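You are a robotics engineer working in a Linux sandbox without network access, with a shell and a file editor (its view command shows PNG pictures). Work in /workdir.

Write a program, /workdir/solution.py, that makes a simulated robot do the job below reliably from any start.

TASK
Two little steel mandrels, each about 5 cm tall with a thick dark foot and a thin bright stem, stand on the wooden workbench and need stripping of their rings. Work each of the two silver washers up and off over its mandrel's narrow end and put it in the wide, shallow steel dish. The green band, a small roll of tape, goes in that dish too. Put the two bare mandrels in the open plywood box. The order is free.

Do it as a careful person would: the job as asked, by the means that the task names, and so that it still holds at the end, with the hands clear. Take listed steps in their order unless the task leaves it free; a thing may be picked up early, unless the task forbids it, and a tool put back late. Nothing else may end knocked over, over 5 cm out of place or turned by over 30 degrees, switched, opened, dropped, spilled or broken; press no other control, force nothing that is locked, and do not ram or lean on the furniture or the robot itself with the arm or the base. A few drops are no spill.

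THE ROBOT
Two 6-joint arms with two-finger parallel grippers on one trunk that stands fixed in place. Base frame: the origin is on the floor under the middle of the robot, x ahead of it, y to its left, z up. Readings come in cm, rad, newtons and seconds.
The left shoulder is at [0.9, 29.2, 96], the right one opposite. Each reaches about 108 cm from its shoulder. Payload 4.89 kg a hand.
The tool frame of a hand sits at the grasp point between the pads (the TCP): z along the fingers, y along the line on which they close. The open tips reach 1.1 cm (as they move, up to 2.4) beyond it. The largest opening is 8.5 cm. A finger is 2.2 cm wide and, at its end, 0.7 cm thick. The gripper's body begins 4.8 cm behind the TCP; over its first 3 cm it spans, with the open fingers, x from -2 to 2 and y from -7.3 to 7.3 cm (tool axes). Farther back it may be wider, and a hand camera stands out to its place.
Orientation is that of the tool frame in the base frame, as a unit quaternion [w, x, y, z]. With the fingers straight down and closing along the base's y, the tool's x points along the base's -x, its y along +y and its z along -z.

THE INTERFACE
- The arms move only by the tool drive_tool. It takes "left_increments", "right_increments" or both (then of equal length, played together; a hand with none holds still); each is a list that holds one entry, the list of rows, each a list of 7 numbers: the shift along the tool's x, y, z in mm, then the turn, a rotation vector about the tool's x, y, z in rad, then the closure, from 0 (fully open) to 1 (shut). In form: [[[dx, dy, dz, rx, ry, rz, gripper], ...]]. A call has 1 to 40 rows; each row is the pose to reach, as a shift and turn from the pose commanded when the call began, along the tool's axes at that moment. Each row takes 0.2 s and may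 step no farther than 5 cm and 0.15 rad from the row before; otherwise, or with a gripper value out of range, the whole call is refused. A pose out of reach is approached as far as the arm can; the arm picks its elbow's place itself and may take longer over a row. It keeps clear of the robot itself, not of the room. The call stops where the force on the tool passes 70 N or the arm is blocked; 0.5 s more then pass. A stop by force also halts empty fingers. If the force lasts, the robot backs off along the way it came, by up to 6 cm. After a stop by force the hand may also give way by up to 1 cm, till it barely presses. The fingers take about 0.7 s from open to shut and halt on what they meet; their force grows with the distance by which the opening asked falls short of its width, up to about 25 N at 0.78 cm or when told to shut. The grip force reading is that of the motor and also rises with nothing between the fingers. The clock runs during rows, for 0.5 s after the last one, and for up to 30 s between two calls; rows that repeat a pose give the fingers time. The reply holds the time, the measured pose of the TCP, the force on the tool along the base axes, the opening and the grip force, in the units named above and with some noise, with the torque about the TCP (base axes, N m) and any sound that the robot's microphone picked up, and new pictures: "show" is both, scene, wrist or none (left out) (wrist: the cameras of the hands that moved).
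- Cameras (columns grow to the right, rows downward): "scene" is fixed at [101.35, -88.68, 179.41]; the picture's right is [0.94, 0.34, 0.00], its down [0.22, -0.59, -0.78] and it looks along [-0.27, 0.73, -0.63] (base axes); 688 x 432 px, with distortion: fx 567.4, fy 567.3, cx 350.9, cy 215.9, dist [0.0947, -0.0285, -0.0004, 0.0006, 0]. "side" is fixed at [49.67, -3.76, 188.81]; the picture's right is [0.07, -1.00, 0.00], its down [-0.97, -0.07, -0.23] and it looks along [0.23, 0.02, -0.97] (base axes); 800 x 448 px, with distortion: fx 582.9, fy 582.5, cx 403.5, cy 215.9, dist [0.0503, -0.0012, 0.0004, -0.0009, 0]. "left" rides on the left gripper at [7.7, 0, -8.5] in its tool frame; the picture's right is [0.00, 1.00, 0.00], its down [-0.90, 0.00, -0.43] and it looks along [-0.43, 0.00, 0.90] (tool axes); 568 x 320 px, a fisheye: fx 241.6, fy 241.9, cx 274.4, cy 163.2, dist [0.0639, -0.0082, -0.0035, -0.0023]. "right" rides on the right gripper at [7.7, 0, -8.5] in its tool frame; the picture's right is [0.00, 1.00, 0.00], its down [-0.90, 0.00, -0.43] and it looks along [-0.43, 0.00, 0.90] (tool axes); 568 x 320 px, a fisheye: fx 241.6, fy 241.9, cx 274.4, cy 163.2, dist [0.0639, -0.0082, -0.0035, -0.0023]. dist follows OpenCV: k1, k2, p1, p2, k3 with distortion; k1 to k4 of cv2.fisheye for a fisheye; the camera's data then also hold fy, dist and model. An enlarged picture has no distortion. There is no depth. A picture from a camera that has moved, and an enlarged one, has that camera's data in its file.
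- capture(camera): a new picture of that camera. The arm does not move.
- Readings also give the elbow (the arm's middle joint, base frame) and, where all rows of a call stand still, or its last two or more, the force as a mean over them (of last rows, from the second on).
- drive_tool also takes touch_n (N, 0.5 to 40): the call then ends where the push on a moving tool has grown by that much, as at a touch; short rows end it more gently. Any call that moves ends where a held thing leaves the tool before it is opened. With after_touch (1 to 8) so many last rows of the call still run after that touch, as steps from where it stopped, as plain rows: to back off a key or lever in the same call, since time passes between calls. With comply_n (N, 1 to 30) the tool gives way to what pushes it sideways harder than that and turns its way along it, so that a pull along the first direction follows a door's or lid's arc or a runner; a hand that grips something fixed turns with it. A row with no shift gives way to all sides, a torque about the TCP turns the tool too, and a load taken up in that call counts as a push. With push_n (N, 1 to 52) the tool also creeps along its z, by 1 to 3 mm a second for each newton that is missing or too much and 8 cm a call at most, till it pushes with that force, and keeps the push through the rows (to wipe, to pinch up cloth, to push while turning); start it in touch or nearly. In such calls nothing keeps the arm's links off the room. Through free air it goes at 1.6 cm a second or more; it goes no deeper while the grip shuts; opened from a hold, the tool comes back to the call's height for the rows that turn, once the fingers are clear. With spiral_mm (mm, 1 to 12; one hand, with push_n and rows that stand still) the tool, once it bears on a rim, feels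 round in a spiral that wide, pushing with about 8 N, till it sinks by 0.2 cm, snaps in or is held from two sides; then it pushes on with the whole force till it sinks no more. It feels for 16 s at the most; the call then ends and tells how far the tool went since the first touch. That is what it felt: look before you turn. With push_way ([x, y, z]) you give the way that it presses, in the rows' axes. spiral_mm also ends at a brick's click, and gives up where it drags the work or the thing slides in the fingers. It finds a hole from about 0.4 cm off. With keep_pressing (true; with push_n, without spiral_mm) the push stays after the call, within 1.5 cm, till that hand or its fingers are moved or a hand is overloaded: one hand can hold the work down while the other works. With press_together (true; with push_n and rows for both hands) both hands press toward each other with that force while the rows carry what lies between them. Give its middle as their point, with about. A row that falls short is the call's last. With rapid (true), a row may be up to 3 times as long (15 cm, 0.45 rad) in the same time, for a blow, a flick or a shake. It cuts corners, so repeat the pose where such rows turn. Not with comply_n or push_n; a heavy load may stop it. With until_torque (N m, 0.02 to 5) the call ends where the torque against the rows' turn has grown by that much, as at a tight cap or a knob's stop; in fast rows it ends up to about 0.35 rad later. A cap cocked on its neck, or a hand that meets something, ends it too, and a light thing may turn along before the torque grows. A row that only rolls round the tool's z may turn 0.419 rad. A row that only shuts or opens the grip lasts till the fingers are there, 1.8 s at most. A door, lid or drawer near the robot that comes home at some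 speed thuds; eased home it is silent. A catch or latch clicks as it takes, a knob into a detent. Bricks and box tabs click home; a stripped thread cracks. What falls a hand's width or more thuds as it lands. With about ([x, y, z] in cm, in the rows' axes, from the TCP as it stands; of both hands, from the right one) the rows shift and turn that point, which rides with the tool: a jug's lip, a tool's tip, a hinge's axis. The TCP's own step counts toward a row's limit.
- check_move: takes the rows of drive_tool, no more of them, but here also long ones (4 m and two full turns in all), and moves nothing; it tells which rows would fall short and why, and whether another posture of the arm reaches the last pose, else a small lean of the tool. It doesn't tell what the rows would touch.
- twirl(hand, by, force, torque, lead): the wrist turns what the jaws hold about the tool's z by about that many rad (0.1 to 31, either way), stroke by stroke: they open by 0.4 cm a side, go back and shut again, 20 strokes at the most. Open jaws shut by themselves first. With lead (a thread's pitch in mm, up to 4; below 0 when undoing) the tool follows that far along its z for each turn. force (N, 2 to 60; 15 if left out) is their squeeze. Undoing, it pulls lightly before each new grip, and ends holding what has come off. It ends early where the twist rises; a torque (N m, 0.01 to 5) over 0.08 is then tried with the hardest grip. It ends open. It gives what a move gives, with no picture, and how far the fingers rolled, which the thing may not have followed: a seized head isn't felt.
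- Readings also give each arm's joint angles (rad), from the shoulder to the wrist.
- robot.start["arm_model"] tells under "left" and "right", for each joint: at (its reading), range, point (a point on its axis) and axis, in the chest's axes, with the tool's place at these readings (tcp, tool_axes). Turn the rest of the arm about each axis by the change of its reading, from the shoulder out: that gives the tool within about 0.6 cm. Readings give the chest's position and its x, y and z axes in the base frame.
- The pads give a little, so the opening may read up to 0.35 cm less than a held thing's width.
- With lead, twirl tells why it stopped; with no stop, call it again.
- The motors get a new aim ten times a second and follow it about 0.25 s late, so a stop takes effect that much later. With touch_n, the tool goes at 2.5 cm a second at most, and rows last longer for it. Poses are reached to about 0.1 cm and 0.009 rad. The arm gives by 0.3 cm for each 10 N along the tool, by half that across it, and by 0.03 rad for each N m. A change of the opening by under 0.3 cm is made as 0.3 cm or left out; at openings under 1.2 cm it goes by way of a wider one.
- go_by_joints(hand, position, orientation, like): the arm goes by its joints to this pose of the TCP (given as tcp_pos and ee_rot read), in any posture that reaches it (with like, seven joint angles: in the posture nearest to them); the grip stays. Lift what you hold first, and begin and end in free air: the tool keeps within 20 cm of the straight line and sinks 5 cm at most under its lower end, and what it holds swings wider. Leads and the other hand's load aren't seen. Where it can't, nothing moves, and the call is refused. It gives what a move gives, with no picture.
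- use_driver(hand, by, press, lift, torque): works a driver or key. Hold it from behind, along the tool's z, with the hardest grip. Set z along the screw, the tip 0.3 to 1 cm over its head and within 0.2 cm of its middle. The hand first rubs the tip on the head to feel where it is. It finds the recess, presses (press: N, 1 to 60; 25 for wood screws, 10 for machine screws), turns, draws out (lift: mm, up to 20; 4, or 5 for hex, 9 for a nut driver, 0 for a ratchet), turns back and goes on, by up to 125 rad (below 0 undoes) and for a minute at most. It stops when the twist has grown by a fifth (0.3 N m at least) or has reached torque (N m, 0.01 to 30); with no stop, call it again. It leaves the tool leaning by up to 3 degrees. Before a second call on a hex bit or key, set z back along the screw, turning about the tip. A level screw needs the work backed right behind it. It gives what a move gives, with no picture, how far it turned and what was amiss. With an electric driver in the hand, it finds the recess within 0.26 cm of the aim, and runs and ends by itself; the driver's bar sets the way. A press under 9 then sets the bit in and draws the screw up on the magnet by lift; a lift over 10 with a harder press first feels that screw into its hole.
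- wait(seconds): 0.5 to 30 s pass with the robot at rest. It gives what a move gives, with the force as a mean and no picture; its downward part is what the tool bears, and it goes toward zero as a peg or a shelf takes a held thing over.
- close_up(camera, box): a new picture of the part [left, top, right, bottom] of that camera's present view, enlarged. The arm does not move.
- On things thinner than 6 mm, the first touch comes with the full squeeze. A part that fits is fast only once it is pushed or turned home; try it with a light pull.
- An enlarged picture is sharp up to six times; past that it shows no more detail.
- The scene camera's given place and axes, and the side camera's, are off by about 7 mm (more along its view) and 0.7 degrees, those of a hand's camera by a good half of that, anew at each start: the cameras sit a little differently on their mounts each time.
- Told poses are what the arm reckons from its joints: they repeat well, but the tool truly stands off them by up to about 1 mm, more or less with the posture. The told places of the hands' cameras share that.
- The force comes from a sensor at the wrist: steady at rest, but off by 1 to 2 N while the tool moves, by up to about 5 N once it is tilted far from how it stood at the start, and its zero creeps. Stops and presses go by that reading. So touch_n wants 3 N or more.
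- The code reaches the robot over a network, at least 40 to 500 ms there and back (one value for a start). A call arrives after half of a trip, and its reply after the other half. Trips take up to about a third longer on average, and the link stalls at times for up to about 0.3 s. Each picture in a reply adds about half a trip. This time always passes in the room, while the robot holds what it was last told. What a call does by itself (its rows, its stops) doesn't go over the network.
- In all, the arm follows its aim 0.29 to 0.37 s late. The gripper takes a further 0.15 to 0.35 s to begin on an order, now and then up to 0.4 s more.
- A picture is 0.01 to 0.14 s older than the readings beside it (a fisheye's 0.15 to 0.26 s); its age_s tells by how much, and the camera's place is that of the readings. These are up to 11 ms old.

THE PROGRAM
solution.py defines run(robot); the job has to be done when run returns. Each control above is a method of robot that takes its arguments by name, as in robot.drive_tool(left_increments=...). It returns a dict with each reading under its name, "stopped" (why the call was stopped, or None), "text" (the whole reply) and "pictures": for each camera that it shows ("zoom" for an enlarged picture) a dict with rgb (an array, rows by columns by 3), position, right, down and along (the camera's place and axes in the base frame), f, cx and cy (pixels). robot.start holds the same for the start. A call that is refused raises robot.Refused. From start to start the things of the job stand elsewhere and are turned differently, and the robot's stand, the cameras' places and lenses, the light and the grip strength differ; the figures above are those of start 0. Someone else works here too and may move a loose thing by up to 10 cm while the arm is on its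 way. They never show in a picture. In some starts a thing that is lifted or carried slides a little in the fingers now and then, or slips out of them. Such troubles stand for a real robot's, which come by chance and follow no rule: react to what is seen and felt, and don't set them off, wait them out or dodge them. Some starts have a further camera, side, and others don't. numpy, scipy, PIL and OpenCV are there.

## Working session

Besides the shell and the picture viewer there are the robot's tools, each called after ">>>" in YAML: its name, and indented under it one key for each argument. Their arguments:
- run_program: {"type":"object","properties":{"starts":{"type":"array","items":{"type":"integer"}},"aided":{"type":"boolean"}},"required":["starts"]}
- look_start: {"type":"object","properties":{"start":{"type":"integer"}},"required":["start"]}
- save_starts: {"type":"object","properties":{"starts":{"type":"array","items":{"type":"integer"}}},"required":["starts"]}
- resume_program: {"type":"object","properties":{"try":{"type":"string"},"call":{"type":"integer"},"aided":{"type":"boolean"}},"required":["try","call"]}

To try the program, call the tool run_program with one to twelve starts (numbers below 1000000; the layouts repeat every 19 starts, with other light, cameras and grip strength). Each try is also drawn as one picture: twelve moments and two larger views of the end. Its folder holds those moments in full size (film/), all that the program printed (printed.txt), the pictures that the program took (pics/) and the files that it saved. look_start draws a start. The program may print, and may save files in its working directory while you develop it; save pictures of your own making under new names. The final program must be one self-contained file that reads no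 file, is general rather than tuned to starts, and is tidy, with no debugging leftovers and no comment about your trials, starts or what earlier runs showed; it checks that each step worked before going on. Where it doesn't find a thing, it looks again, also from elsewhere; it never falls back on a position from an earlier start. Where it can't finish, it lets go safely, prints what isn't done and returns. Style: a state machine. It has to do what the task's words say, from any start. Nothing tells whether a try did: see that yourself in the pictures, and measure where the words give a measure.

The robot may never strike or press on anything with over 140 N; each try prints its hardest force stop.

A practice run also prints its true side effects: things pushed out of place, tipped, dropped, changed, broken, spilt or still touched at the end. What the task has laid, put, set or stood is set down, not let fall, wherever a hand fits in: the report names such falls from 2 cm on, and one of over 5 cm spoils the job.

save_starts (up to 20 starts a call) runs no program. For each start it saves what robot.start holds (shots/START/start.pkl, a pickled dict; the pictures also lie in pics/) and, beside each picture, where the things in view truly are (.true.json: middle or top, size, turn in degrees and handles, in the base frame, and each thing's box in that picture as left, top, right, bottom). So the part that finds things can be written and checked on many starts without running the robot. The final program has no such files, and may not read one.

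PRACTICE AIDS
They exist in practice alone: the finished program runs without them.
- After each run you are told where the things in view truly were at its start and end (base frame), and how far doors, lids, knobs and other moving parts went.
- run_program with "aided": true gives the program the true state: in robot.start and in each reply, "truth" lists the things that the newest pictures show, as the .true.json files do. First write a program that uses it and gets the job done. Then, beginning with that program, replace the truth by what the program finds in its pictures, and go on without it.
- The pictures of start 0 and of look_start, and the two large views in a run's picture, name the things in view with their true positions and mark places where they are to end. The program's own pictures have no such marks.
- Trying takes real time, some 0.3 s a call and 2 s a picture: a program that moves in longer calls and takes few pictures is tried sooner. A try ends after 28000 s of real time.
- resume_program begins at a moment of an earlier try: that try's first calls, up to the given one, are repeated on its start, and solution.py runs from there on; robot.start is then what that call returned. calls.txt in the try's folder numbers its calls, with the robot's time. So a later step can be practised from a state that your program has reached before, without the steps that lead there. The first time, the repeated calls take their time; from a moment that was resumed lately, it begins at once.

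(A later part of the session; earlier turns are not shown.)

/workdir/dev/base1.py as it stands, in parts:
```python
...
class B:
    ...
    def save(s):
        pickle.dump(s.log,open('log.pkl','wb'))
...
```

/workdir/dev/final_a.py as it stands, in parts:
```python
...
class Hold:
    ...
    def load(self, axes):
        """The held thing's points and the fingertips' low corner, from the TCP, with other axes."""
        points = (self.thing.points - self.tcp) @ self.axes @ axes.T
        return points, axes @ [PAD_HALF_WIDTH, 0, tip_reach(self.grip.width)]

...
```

>>> run_program:
  starts: [212,213,214,215,216,217,218,308,312,320,405,517]

```text
start 212: the program ran to its end; ended at 320 s after 153 calls; force stops 0; side effects: none; picture: runs/018_start212/film.png
truly, at the start (base frame, cm): washer middle [77.0, 2.0, 90.9], turned 180.0 degrees; steel parts dish middle [89.0, -2.3, 90.1], turned -8.0 degrees; washer middle [77.0, -14.0, 90.5], turned 180.0 degrees; insulating tape middle [76.2, 1.5, 88.9], turned 180.0 degrees; 18 mm dowel bit middle [76.9, 2.0, 90.5], turned 180.0 degrees; plywood box middle [91.5, 29.5, 91.1], turned -132.0 degrees; 16 mm dowel bit middle [77.0, -14.0, 90.2], turned -180.0 degrees
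truly, at the end (base frame, cm): washer middle [86.5, -5.2, 89.5], turned -149.0 degrees; steel parts dish middle [89.0, -2.3, 90.1], turned -8.0 degrees; washer middle [85.3, -1.1, 89.5], turned 148.0 degrees; insulating tape middle [90.4, -1.7, 90.3], turned -179.0 degrees; 18 mm dowel bit middle [89.5, 32.4, 91.0], turned -158.0 degrees; plywood box middle [91.5, 29.5, 91.1], turned -132.0 degrees; 16 mm dowel bit middle [89.8, 27.4, 90.7], turned -144.0 degrees; vice jaw middle [63.5, 57.0, 95.0], slid to -0.0 (shut 0.0, open 8.0); vice screw bar middle [56.0, 57.0, 92.6], turned to -0.0 degrees (shut 0.0, open 200.0); oil brush middle [70.0, -38.0, 88.8], turned -84.0 degrees
truly, parts that move: vice jaw slides from 0 (shut) to 80 (open) mm: -0 at the start, -0 to -0 on the way, -0 at the end; vice screw bar turns from 0 (shut) to 200 (open) degrees: -0 at the start, -0 to -0 on the way, -0 at the end
Done: the washers and the tape are in the dish, and the mandrels in the box.

start 213: the program ran to its end; ended at 366 s after 171 calls; force stops 0; side effects: none; picture: runs/018_start213/film.png
truly, at the start (base frame, cm): washer middle [77.0, 2.0, 90.9], turned 180.0 degrees; steel parts dish middle [90.2, 2.5, 90.1], turned 7.0 degrees; washer middle [77.0, -14.0, 90.5], turned 180.0 degrees; insulating tape middle [76.2, 1.5, 88.9], turned 180.0 degrees; 18 mm dowel bit middle [76.9, 1.9, 90.5], turned 180.0 degrees; plywood box middle [109.3, 35.1, 91.1], turned -148.0 degrees; 16 mm dowel bit middle [77.0, -14.0, 90.2], turned 180.0 degrees; oil brush middle [70.0, -38.0, 88.8], turned -84.0 degrees
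truly, at the end (base frame, cm): washer middle [86.1, 1.2, 89.5], turned -151.0 degrees; steel parts dish middle [90.2, 2.5, 90.1], turned 7.0 degrees; washer middle [87.5, 5.5, 89.5], turned -166.0 degrees; insulating tape middle [91.5, 1.9, 90.3], turned -178.0 degrees; 18 mm dowel bit middle [105.5, 34.2, 89.4], turned -80.0 degrees; plywood box middle [109.3, 35.1, 91.1], turned -148.0 degrees; 16 mm dowel bit middle [103.8, 36.5, 90.7], turned -155.0 degrees; vice screw bar middle [56.0, 57.0, 92.6], turned to -0.0 degrees (shut 0.0, open 200.0); vice jaw middle [63.5, 57.0, 95.0], slid to -0.0 (shut 0.0, open 8.0); oil brush middle [70.0, -38.0, 88.8], turned -84.0 degrees
truly, parts that move: vice jaw slides from 0 (shut) to 80 (open) mm: -0 at the start, -0 to -0 on the way, -0 at the end; vice screw bar turns from 0 (shut) to 200 (open) degrees: -0 at the start, -0 to -0 on the way, -0 at the end
carry: the thing slipped out of the fingers
carry: the thing slipped out of the fingers
Done: the washers and the tape are in the dish, and the mandrels in the box.

start 214: the program ran to its end; ended at 324 s after 127 calls; force stops 0; side effects: none; picture: runs/018_start214/film.png
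truly, at the start (base frame, cm): washer middle [72.0, -3.0, 90.9], turned 180.0 degrees; steel parts dish middle [84.0, -3.1, 90.1], turned 94.0 degrees; washer middle [72.0, -19.0, 90.5], turned 180.0 degrees; insulating tape middle [71.2, -3.5, 88.9], turned 180.0 degrees; 18 mm dowel bit middle [71.9, -3.1, 90.5], turned 180.0 degrees; plywood box middle [85.5, 21.8, 91.1], turned 15.0 degrees; 16 mm dowel bit middle [72.0, -19.0, 90.2], turned 180.0 degrees; oil brush middle [65.0, -43.0, 88.8], turned -84.0 degrees
truly, at the end (base frame, cm): washer middle [81.5, -6.3, 89.5], turned -145.0 degrees; steel parts dish middle [84.0, -3.1, 90.1], turned 94.0 degrees; washer middle [80.0, -2.0, 89.5], turned 151.0 degrees; insulating tape middle [85.5, -2.6, 90.3], turned 179.0 degrees; 18 mm dowel bit middle [84.2, 24.4, 91.0], turned -169.0 degrees; plywood box middle [85.5, 21.8, 91.1], turned 15.0 degrees; 16 mm dowel bit middle [83.7, 19.4, 90.7], turned -152.0 degrees; vice jaw middle [58.5, 52.0, 95.0], slid to -0.0 (shut 0.0, open 8.0); vice screw bar middle [51.0, 52.0, 92.6], turned to -0.0 degrees (shut 0.0, open 200.0); oil brush middle [65.0, -43.0, 88.8], turned -84.0 degrees; oil dish middle [84.0, -43.0, 90.3], turned 180.0 degrees
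truly, parts that move: vice jaw slides from 0 (shut) to 80 (open) mm: -0 at the start, -0 to -0 on the way, -0 at the end; vice screw bar turns from 0 (shut) to 200 (open) degrees: -0 at the start, -0 to -0 on the way, -0 at the end
Done: the washers and the tape are in the dish, and the mandrels in the box.

start 215: the program ran to its end; ended at 315 s after 135 calls; force stops 0; side effects: none; picture: runs/018_start215/film.png
truly, at the start (base frame, cm): washer middle [72.0, -3.0, 90.9], turned 180.0 degrees; steel parts dish middle [84.2, -6.5, 90.1], turned -175.0 degrees; washer middle [72.0, -19.0, 90.5], turned 180.0 degrees; insulating tape middle [71.2, -3.5, 88.9], turned 180.0 degrees; 18 mm dowel bit middle [71.9, -3.1, 90.5], turned 180.0 degrees; plywood box middle [78.3, 25.4, 91.1], turned -30.0 degrees; 16 mm dowel bit middle [72.0, -19.0, 90.2], turned 180.0 degrees; oil brush middle [65.0, -43.0, 88.8], turned -84.0 degrees
truly, at the end (base frame, cm): washer middle [81.4, -9.6, 89.5], turned -146.0 degrees; steel parts dish middle [84.2, -6.5, 90.1], turned -175.0 degrees; washer middle [80.2, -5.3, 89.5], turned 148.0 degrees; insulating tape middle [85.5, -6.1, 90.3], turned 177.0 degrees; 18 mm dowel bit middle [76.8, 27.8, 91.0], turned -156.0 degrees; plywood box middle [78.3, 25.4, 91.1], turned -30.0 degrees; 16 mm dowel bit middle [76.6, 22.8, 90.7], turned 176.0 degrees; vice jaw middle [58.5, 52.0, 95.0], slid to -0.0 (shut 0.0, open 8.0); vice screw bar middle [51.0, 52.0, 92.6], turned to -0.0 degrees (shut 0.0, open 200.0); oil brush middle [65.0, -43.0, 88.8], turned -84.0 degrees; oil dish middle [84.0, -43.0, 90.3], turned 180.0 degrees
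truly, parts that move: vice jaw slides from 0 (shut) to 80 (open) mm: -0 at the start, -0 to -0 on the way, -0 at the end; vice screw bar turns from 0 (shut) to 200 (open) degrees: -0 at the start, -0 to -0 on the way, -0 at the end
Done: the washers and the tape are in the dish, and the mandrels in the box.

start 216: the program ran to its end; ended at 309 s after 131 calls; force stops 0; side effects: none; picture: runs/018_start216/film.png
truly, at the start (base frame, cm): washer middle [72.0, -3.0, 90.9], turned 180.0 degrees; steel parts dish middle [83.7, -4.2, 90.1], turned 2.0 degrees; washer middle [72.0, -19.0, 90.5], turned 180.0 degrees; insulating tape middle [71.2, -3.5, 88.9], turned 180.0 degrees; 18 mm dowel bit middle [71.9, -3.1, 90.5], turned 180.0 degrees; plywood box middle [101.1, 25.1, 91.1], turned -135.0 degrees; 16 mm dowel bit middle [72.0, -19.0, 90.2], turned 180.0 degrees
truly, at the end (base frame, cm): washer middle [81.1, -7.3, 89.5], turned -146.0 degrees; steel parts dish middle [83.7, -4.2, 90.1], turned 2.0 degrees; washer middle [79.6, -3.1, 89.5], turned 150.0 degrees; insulating tape middle [85.0, -3.7, 90.3], turned 179.0 degrees; 18 mm dowel bit middle [99.4, 27.4, 91.0], turned -156.0 degrees; plywood box middle [101.1, 25.1, 91.1], turned -135.0 degrees; 16 mm dowel bit middle [99.3, 22.6, 90.7], turned -115.0 degrees; vice jaw middle [58.5, 52.0, 95.0], slid to -0.0 (shut 0.0, open 8.0); vice screw bar middle [51.0, 52.0, 92.6], turned to -0.0 degrees (shut 0.0, open 200.0); oil brush middle [65.0, -43.0, 88.8], turned -84.0 degrees; oil dish middle [84.0, -43.0, 90.3], turned 180.0 degrees
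truly, parts that move: vice jaw slides from 0 (shut) to 80 (open) mm: -0 at the start, -0 to -0 on the way, -0 at the end; vice screw bar turns from 0 (shut) to 200 (open) degrees: -0 at the start, -0 to -0 on the way, -0 at the end
Done: the washers and the tape are in the dish, and the mandrels in the box.

start 217: the program ran to its end; ended at 334 s after 132 calls; force stops 0; side effects: none; picture: runs/018_start217/film.png
truly, at the start (base frame, cm): washer middle [72.0, -8.0, 90.9], turned 180.0 degrees; steel parts dish middle [87.6, -11.5, 90.1], turned -175.0 degrees; washer middle [72.0, -24.0, 90.5], turned 180.0 degrees; insulating tape middle [71.2, -8.5, 88.9], turned 180.0 degrees; 18 mm dowel bit middle [71.9, -8.1, 90.5], turned 180.0 degrees; plywood box middle [101.8, 16.1, 91.1], turned 120.0 degrees; 16 mm dowel bit middle [72.0, -24.0, 90.2], turned 180.0 degrees; oil brush middle [65.0, -48.0, 88.8], turned -84.0 degrees; sanding block middle [86.0, -30.0, 89.5], turned -100.0 degrees; oil dish middle [84.0, -48.0, 90.3], turned 180.0 degrees; vice screw bar middle [51.0, 47.0, 92.6], turned to -0.0 degrees (shut 0.0, open 200.0); vice jaw middle [58.5, 47.0, 95.0], slid to -0.0 (shut 0.0, open 8.0)
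truly, at the end (base frame, cm): washer middle [84.7, -14.4, 89.5], turned -150.0 degrees; steel parts dish middle [87.6, -11.5, 90.1], turned -175.0 degrees; washer middle [83.8, -10.0, 89.5], turned 154.0 degrees; insulating tape middle [89.1, -11.2, 90.3], turned 177.0 degrees; 18 mm dowel bit middle [100.3, 18.6, 91.0], turned -158.0 degrees; plywood box middle [101.8, 16.1, 91.1], turned 120.0 degrees; 16 mm dowel bit middle [99.8, 13.7, 90.7], turned -152.0 degrees; vice jaw middle [58.5, 47.0, 95.0], slid to -0.0 (shut 0.0, open 8.0); vice screw bar middle [51.0, 47.0, 92.6], turned to -0.0 degrees (shut 0.0, open 200.0); oil brush middle [65.0, -48.0, 88.8], turned -84.0 degrees; oil dish middle [84.0, -48.0, 90.3], turned 180.0 degrees
truly, parts that move: vice screw bar turns from 0 (shut) to 200 (open) degrees: -0 at the start, -0 to -0 on the way, -0 at the end; vice jaw slides from 0 (shut) to 80 (open) mm: -0 at the start, -0 to -0 on the way, -0 at the end
Done: the washers and the tape are in the dish, and the mandrels in the box.

start 218: the program ran to its end; ended at 317 s after 137 calls; force stops 0; side effects: none; picture: runs/018_start218/film.png
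truly, at the start (base frame, cm): washer middle [72.0, -8.0, 90.9], turned 180.0 degrees; steel parts dish middle [87.7, -10.8, 90.1], turned -7.0 degrees; washer middle [72.0, -24.0, 90.5], turned 180.0 degrees; insulating tape middle [71.2, -8.5, 88.9], turned 180.0 degrees; 18 mm dowel bit middle [71.9, -8.0, 90.5], turned 180.0 degrees; plywood box middle [87.2, 19.9, 91.1], turned -41.0 degrees; 16 mm dowel bit middle [72.0, -24.0, 90.2], turned -180.0 degrees; oil brush middle [65.0, -48.0, 88.8], turned -84.0 degrees; vice screw bar middle [51.0, 47.0, 92.6], turned to -0.0 degrees (shut 0.0, open 200.0); vice jaw middle [58.5, 47.0, 95.0], slid to -0.0 (shut 0.0, open 8.0)
truly, at the end (base frame, cm): washer middle [84.8, -13.7, 89.5], turned -150.0 degrees; steel parts dish middle [87.7, -10.8, 90.1], turned -7.0 degrees; washer middle [83.9, -9.3, 89.5], turned 153.0 degrees; insulating tape middle [89.2, -10.5, 90.3], turned 177.0 degrees; 18 mm dowel bit middle [85.8, 22.8, 91.0], turned -157.0 degrees; plywood box middle [87.2, 19.9, 91.1], turned -41.0 degrees; 16 mm dowel bit middle [85.2, 17.8, 90.7], turned -116.0 degrees; vice jaw middle [58.5, 47.0, 95.0], slid to -0.0 (shut 0.0, open 8.0); vice screw bar middle [51.0, 47.0, 92.6], turned to -0.0 degrees (shut 0.0, open 200.0); oil brush middle [65.0, -48.0, 88.8], turned -84.0 degrees; oil dish middle [84.0, -48.0, 90.3], turned 180.0 degrees
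truly, parts that move: vice screw bar turns from 0 (shut) to 200 (open) degrees: -0 at the start, -0 to -0 on the way, -0 at the end; vice jaw slides from 0 (shut) to 80 (open) mm: -0 at the start, -0 to -0 on the way, -0 at the end
Done: the washers and the tape are in the dish, and the mandrels in the box.

start 308: the program ran to its end; ended at 338 s after 159 calls; force stops 0; side effects: none; picture: runs/018_start308/film.png
truly, at the start (base frame, cm): washer middle [77.0, 2.0, 90.9], turned 180.0 degrees; steel parts dish middle [90.2, 2.5, 90.1], turned 7.0 degrees; washer middle [77.0, -14.0, 90.5], turned 180.0 degrees; insulating tape middle [76.2, 1.5, 88.9], turned 180.0 degrees; 18 mm dowel bit middle [76.9, 1.9, 90.5], turned 180.0 degrees; plywood box middle [109.3, 35.1, 91.1], turned -148.0 degrees; 16 mm dowel bit middle [77.0, -14.0, 90.2], turned 180.0 degrees; vice jaw middle [63.5, 57.0, 95.0], slid to -0.0 (shut 0.0, open 8.0); vice screw bar middle [56.0, 57.0, 92.6], turned to -0.0 degrees (shut 0.0, open 200.0); oil brush middle [70.0, -38.0, 88.8], turned -84.0 degrees
truly, at the end (base frame, cm): washer middle [86.4, 1.2, 89.5], turned -150.0 degrees; steel parts dish middle [90.2, 2.5, 90.1], turned 7.0 degrees; washer middle [87.6, 4.3, 89.5], turned -138.0 degrees; insulating tape middle [91.6, 1.2, 90.3], turned -179.0 degrees; 18 mm dowel bit middle [103.9, 35.0, 91.0], turned -156.0 degrees; plywood box middle [109.3, 35.1, 91.1], turned -148.0 degrees; 16 mm dowel bit middle [101.7, 34.7, 90.7], turned -99.0 degrees; vice jaw middle [63.5, 57.0, 95.0], slid to -0.0 (shut 0.0, open 8.0); vice screw bar middle [56.0, 57.0, 92.6], turned to -0.0 degrees (shut 0.0, open 200.0); oil brush middle [70.0, -38.0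, 88.8], turned -84.0 degrees
truly, parts that move: vice jaw slides from 0 (shut) to 80 (open) mm: -0 at the start, -0 to -0 on the way, -0 at the end; vice screw bar turns from 0 (shut) to 200 (open) degrees: -0 at the start, -0 to -0 on the way, -0 at the end
Done: the washers and the tape are in the dish, and the mandrels in the box.

start 312: the program ran to its end; ended at 358 s after 154 calls; force stops 0; side effects: none; picture: runs/018_start312/film.png
truly, at the start (base frame, cm): washer middle [72.0, -8.0, 90.9], turned 180.0 degrees; steel parts dish middle [87.6, -11.5, 90.1], turned -175.0 degrees; washer middle [72.0, -24.0, 90.5], turned 180.0 degrees; insulating tape middle [71.2, -8.5, 88.9], turned 180.0 degrees; 18 mm dowel bit middle [71.9, -8.1, 90.5], turned 180.0 degrees; plywood box middle [101.8, 16.1, 91.1], turned 120.0 degrees; 16 mm dowel bit middle [72.0, -24.0, 90.2], turned 180.0 degrees; vice screw bar middle [51.0, 47.0, 92.6], turned to -0.0 degrees (shut 0.0, open 200.0); vice jaw middle [58.5, 47.0, 95.0], slid to -0.0 (shut 0.0, open 8.0)
truly, at the end (base frame, cm): washer middle [84.7, -14.4, 89.5], turned -150.0 degrees; steel parts dish middle [87.6, -11.5, 90.1], turned -175.0 degrees; washer middle [83.7, -10.0, 89.5], turned 153.0 degrees; insulating tape middle [89.2, -11.2, 90.3], turned 177.0 degrees; 18 mm dowel bit middle [100.7, 18.5, 91.0], turned -158.0 degrees; plywood box middle [101.8, 16.1, 91.1], turned 120.0 degrees; 16 mm dowel bit middle [100.2, 13.6, 90.7], turned -111.0 degrees; vice jaw middle [58.5, 47.0, 95.0], slid to -0.0 (shut 0.0, open 8.0); vice screw bar middle [51.0, 47.0, 92.6], turned to -0.0 degrees (shut 0.0, open 200.0); oil brush middle [65.0, -48.0, 88.8], turned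 -84.0 degrees; oil dish middle [84.0, -48.0, 90.3], turned 180.0 degrees
truly, parts that move: vice screw bar turns from 0 (shut) to 200 (open) degrees: -0 at the start, -0 to -0 on the way, -0 at the end; vice jaw slides from 0 (shut) to 80 (open) mm: -0 at the start, -0 to -0 on the way, -0 at the end
carry: the thing slipped out of the fingers
Done: the washers and the tape are in the dish, and the mandrels in the box.

start 320: the program ran to its end; ended at 289 s after 128 calls; force stops 0; side effects: none; picture: runs/018_start320/film.png
truly, at the start (base frame, cm): washer middle [72.0, -3.0, 90.9], turned 180.0 degrees; steel parts dish middle [87.0, -8.0, 90.1], turned 180.0 degrees; washer middle [72.0, -19.0, 90.5], turned 180.0 degrees; insulating tape middle [71.2, -3.5, 88.9], turned 180.0 degrees; 18 mm dowel bit middle [71.9, -3.0, 90.5], turned 180.0 degrees; plywood box middle [74.8, 11.7, 91.1], turned -5.0 degrees; 16 mm dowel bit middle [72.0, -19.0, 90.2], turned -180.0 degrees; oil brush middle [65.0, -43.0, 88.8], turned -84.0 degrees
truly, at the end (base frame, cm): washer middle [84.2, -11.1, 89.5], turned 160.0 degrees; steel parts dish middle [87.0, -8.0, 90.1], turned 180.0 degrees; washer middle [83.1, -6.7, 89.5], turned 147.0 degrees; insulating tape middle [88.5, -7.6, 90.3], turned 130.0 degrees; 18 mm dowel bit middle [74.5, 14.2, 91.0], turned -175.0 degrees; plywood box middle [74.8, 11.7, 91.1], turned -5.0 degrees; 16 mm dowel bit middle [73.2, 9.4, 90.7], turned -160.0 degrees; vice jaw middle [58.5, 52.0, 95.0], slid to -0.0 (shut 0.0, open 8.0); vice screw bar middle [51.0, 52.0, 92.6], turned to -0.0 degrees (shut 0.0, open 200.0); oil brush middle [65.0, -43.0, 88.8], turned -84.0 degrees; oil dish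 middle [84.0, -43.0, 90.3], turned 180.0 degrees
truly, parts that move: vice jaw slides from 0 (shut) to 80 (open) mm: -0 at the start, -0 to -0 on the way, -0 at the end; vice screw bar turns from 0 (shut) to 200 (open) degrees: -0 at the start, -0 to -0 on the way, -0 at the end
carry: the thing slipped out of the fingers
Done: the washers and the tape are in the dish, and the mandrels in the box.

start 405: the program ran to its end; ended at 343 s after 136 calls; force stops 0; side effects: none; picture: runs/018_start405/film.png
truly, at the start (base frame, cm): washer middle [72.0, -3.0, 90.9], turned 180.0 degrees; steel parts dish middle [84.2, -6.5, 90.1], turned -175.0 degrees; washer middle [72.0, -19.0, 90.5], turned 180.0 degrees; insulating tape middle [71.2, -3.5, 88.9], turned 180.0 degrees; 18 mm dowel bit middle [71.9, -3.1, 90.5], turned 180.0 degrees; plywood box middle [78.3, 25.4, 91.1], turned -30.0 degrees; 16 mm dowel bit middle [72.0, -19.0, 90.2], turned 180.0 degrees; oil brush middle [65.0, -43.0, 88.8], turned -84.0 degrees; oil dish middle [84.0, -43.0, 90.3], turned 180.0 degrees; sanding block middle [86.0, -25.0, 89.5], turned -100.0 degrees
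truly, at the end (base frame, cm): washer middle [81.5, -9.4, 89.5], turned -152.0 degrees; steel parts dish middle [84.2, -6.5, 90.1], turned -175.0 degrees; washer middle [80.3, -5.3, 89.5], turned 150.0 degrees; insulating tape middle [85.5, -6.0, 90.3], turned 176.0 degrees; 18 mm dowel bit middle [76.7, 27.8, 91.0], turned -163.0 degrees; plywood box middle [78.3, 25.4, 91.1], turned -30.0 degrees; 16 mm dowel bit middle [76.5, 22.7, 90.7], turned 175.0 degrees; vice jaw middle [58.5, 52.0, 95.0], slid to -0.0 (shut 0.0, open 8.0); vice screw bar middle [51.0, 52.0, 92.6], turned to -0.0 degrees (shut 0.0, open 200.0); oil brush middle [65.0, -43.0, 88.8], turned -84.0 degrees; oil dish middle [84.0, -43.0, 90.3], turned 180.0 degrees
truly, parts that move: vice jaw slides from 0 (shut) to 80 (open) mm: -0 at the start, -0 to -0 on the way, -0 at the end; vice screw bar turns from 0 (shut) to 200 (open) degrees: -0 at the start, -0 to -0 on the way, -0 at the end
Done: the washers and the tape are in the dish, and the mandrels in the box.

start 517: the program ran to its end; ended at 352 s after 156 calls; force stops 0; side effects: none; picture: runs/018_start517/film.png
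truly, at the start (base frame, cm): washer middle [77.0, 2.0, 90.9], turned 180.0 degrees; steel parts dish middle [90.2, 2.5, 90.1], turned 7.0 degrees; washer middle [77.0, -14.0, 90.5], turned 180.0 degrees; insulating tape middle [76.2, 1.5, 88.9], turned 180.0 degrees; 18 mm dowel bit middle [76.9, 2.0, 90.5], turned 180.0 degrees; plywood box middle [109.3, 35.1, 91.1], turned -148.0 degrees; 16 mm dowel bit middle [77.0, -14.0, 90.2], turned -180.0 degrees
truly, at the end (base frame, cm): washer middle [86.1, 1.3, 89.5], turned -148.0 degrees; steel parts dish middle [90.2, 2.5, 90.1], turned 7.0 degrees; washer middle [87.4, 4.3, 89.5], turned -141.0 degrees; insulating tape middle [92.3, 1.9, 90.3], turned -178.0 degrees; 18 mm dowel bit middle [104.9, 35.0, 91.0], turned -158.0 degrees; plywood box middle [109.3, 35.1, 91.1], turned -148.0 degrees; 16 mm dowel bit middle [101.6, 35.1, 90.7], turned -114.0 degrees; vice jaw middle [63.5, 57.0, 95.0], slid to -0.0 (shut 0.0, open 8.0); vice screw bar middle [56.0, 57.0, 92.6], turned to -0.0 degrees (shut 0.0, open 200.0); oil brush middle [70.0, -38.0, 88.8], turned -84.0 degrees
truly, parts that move: vice jaw slides from 0 (shut) to 80 (open) mm: -0 at the start, -0 to -0 on the way, -0 at the end; vice screw bar turns from 0 (shut) to 200 (open) degrees: -0 at the start, -0 to -0 on the way, -0 at the end
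Done: the washers and the tape are in the dish, and the mandrels in the box.
```

```bash
cd /workdir/runs; python - <<'E'
import glob,json,re,os
import numpy as np
for r in ['017_start201','017_start202','018_start213','018_start312','018_start320']:
    print(r)
    print('  ',''.join({'dri':'d','cap':'C','clo':'z','wai':'w'}[l.split()[3][:3]] for l in open(r+'/calls.txt') if l.strip()))
    o=[]
    for f in sorted(glob.glob(r+'/pics/*_left.json')+glob.glob(r+'/pics/*_right.json')):
        j=json.load(open(f)); n=os.path.basename(f)[:5]
        o.append('%s(%d,%d,%d)'%(n,*np.round(j['position'])))
    print('  ',' '.join(o[6:]))
E
```

```text
017_start201
   ddCzCdddCzCdCzzzzzdCzdCzdddddddCddwddCzdCzdddddddCddwddCzdCzdddddddddCddwddCzddCzdddddddwddCzdCzdddddddCddwddCzdCzzzdCzzzzdd
   018_r(68,-12,126) 027_r(69,-12,126) 031_r(70,-6,107) 044_r(81,-17,104) 052_r(81,-17,106) 056_r(69,-20,108) 067_r(77,-3,104) 075_r(77,-3,106) 078_r(66,-7,106) 091_r(81,-9,103) 099_r(81,-9,104) 104_l(70,0,107) 118_l(76,18,116) 121_l(67,-12,105) 132_l(72,20,107) 139_l(72,20,107) 142_l(71,22,122) 148_l(75,-1,114)
017_start202
   ddCzCdddCzCdCzzzzzzdCzdCzdddddddCddwddCzdCzdddddddCddwddCzdCzdddddddddCddwddCzddCzdddddddCddwddCzddCzdddddddwddddCzdCzzzddCzzzzdd
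   018_r(68,-12,126) 028_r(69,-12,126) 032_r(65,-6,108) 043_r(79,-14,105) 051_r(79,-14,107) 055_r(64,-20,107) 067_r(75,-2,105) 074_r(75,-2,107) 077_r(64,-6,107) 091_r(79,-8,105) 098_r(79,-8,106) 103_l(65,0,107) 114_l(59,25,110) 121_l(59,25,111) 126_r(62,-20,106) 142_l(62,20,116) 145_l(61,23,122) 152_r(77,-8,114)
018_start213
   ddCzCdddCzCdCzzzzzzzzdCzddCzdddddddCddwddCzdCzdddddddCddwddCzdCzdddddddddCddwddCzddCzzzdCddCzzdCzdCzzzzddddddddwddCzzdCzzzdddddddwddCzzzzzdCzddddddddCddwddCzdCzzzzdCzzzzdd
   018_r(68,-12,126) 030_r(70,-12,126) 035_l(70,5,108) 047_l(77,-1,104) 055_l(77,-1,106) 059_l(69,-9,106) 070_l(79,8,104) 078_l(79,8,106) 081_l(66,5,106) 094_l(81,5,103) 102_l(81,5,104) 106_r(68,-12,126) 112_r(70,-12,126) 116_l(70,23,126) 121_l(77,25,126) 124_l(64,7,103) 142_l(79,27,116) 147_l(83,27,105) 162_l(80,33,116) 170_l(64,-7,103) 181_l(93,34,105) 188_l(93,34,106) 191_l(79,33,122) 198_l(75,7,114)
018_start312
   ddCzCdddCzCdCzzzzzzdCzdddddddCddwddCzdCzdddddddCddwddCzdCzdddddddddCddwddCzdCzdCzzzzddCzdddddddCddwddCzdCzddddddwddddCzdddCzddddddddCddwddCzdCzzzddCzzzzdd
   018_r(68,-12,126) 029_r(64,-10,108) 040_r(79,-20,105) 048_r(79,-20,108) 052_r(64,-25,108) 063_r(76,-7,105) 071_r(77,-7,108) 074_r(64,-11,107) 087_r(80,-13,105) 095_r(80,-13,106) 098_r(67,-12,126) 102_r(70,-12,126) 111_l(59,-1,103) 121_l(89,20,106) 128_l(89,20,106) 132_l(60,-15,103) 147_r(66,-24,116) 152_l(69,-10,103) 164_l(88,16,106) 171_l(89,16,106) 174_l(72,20,122) 180_r(78,-14,114)
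018_start320
   ddCzCdddCzCdCzzzzzdCzdCzdddddddCddwddCzdCzdddddddCddwddCzdCzdddddddddCddwddCzddCzdddddddwddCzzzzdCzdddddddCddwddCzdCzzzddCzzzzdd
   018_r(67,-12,126) 027_r(69,-12,126) 031_r(67,-9,108) 044_r(79,-17,107) 052_r(79,-17,107) 056_r(64,-20,108) 067_r(76,-4,105) 075_r(76,-4,107) 078_r(68,-11,107) 092_r(79,-10,106) 099_r(79,-10,106) 104_l(65,0,107) 118_l(69,15,116) 125_l(64,-13,106) 136_l(64,12,109) 143_l(64,12,109) 146_l(69,13,122) 153_r(77,-11,114)
```

```bash
cd /workdir/runs; python - <<'E'
from PIL import Image, ImageDraw
items=[('017_start201','118_left'),('017_start202','142_left'),('018_start213','142_left'),('018_start213','162_left'),('018_start312','147_right'),('018_start320','118_left')]
W=Image.new('RGB',(568*2,320*3))
for k,(r,n) in enumerate(items):
    im=Image.open(f'{r}/pics/{n}.png').convert('RGB'); ImageDraw.Draw(im).text((5,5),r+' '+n,fill='yellow'); W.paste(im,(568*(k%2),320*(k//2)))
W.save('/workdir/view/slips.png')
E
```

```text
(no output)
```

View /workdir/view/slips.png

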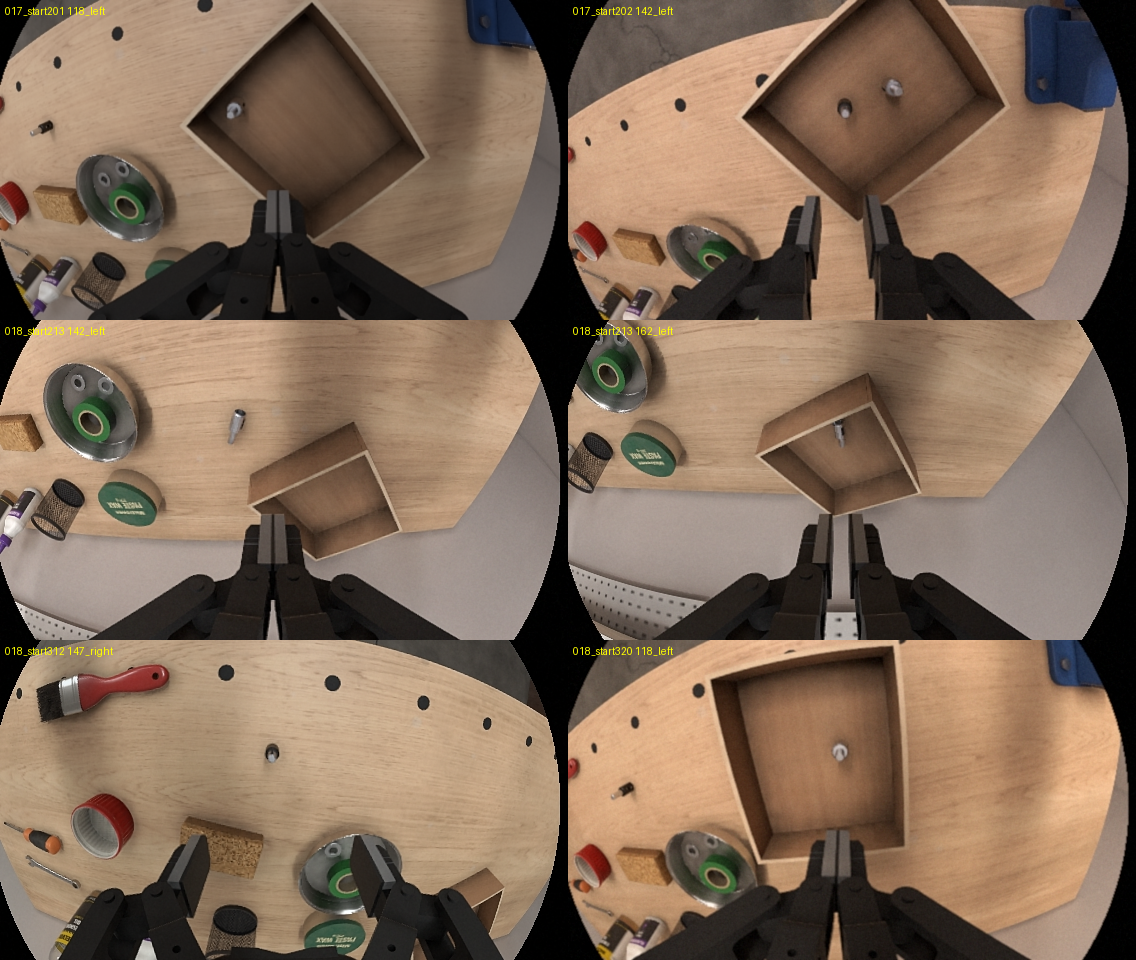

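```bash
cd /workdir; cmp solution.py runs/018_start517/solution.py && cmp solution.py runs/017_start200/solution.py && echo same; grep -n '#' solution.py; grep -n 'print(' solution.py; python - <<'E'
import numpy as np
# closest-to-the-wall end states, from the true positions in the reports
for s,box,deg,ms in [(201,(84.4,20.6),34,[(80.7,12.6),(82.7,18.2)]),(213,(109.3,35.1),-148,[(105.5,34.2),(103.8,36.5)]),(308,(109.3,35.1),-148,[(103.9,35.0),(101.7,34.7)]),(517,(109.3,35.1),-148,[(104.9,35.0),(101.6,35.1)])]:
    a=np.radians(deg); R=np.array([[np.cos(a),np.sin(a)],[-np.sin(a),np.cos(a)]])
    print(s,[np.round((np.array([9.9,8.15])-abs(R@(np.array(m)-box))).min(),1) for m in ms],'cm inside the nearest wall')
E
```

```text
same
42:# ---------------------------------------------------------------- what the things look like
184:MANDREL_FEET = ((0.8, DARK), (0.9, STEEL))  # radius and colour of each mandrel's foot
235:# ---------------------------------------------------------------- finding them in pictures
448:# ---------------------------------------------------------------- the arms
574:# ---------------------------------------------------------------- what is known of the bench
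738:# ---------------------------------------------------------------- where to put the hand
915:# ---------------------------------------------------------------- the job
969:                print(f'{state.name.lower()}: {setback}')
1248:            print(f'finish: {setback}')
1250:            print(f'Not done: {count} {kind.name} not seen in the {kind.container.name}.')
1252:            print('Done: the washers and the tape are in the dish, and the mandrels in the box.')
201 [np.float64(2.4), np.float64(7.1)] cm inside the nearest wall
213 [np.float64(6.2), np.float64(4.0)] cm inside the nearest wall
308 [np.float64(5.3), np.float64(3.2)] cm inside the nearest wall
517 [np.float64(5.9), np.float64(3.4)] cm inside the nearest wall
```

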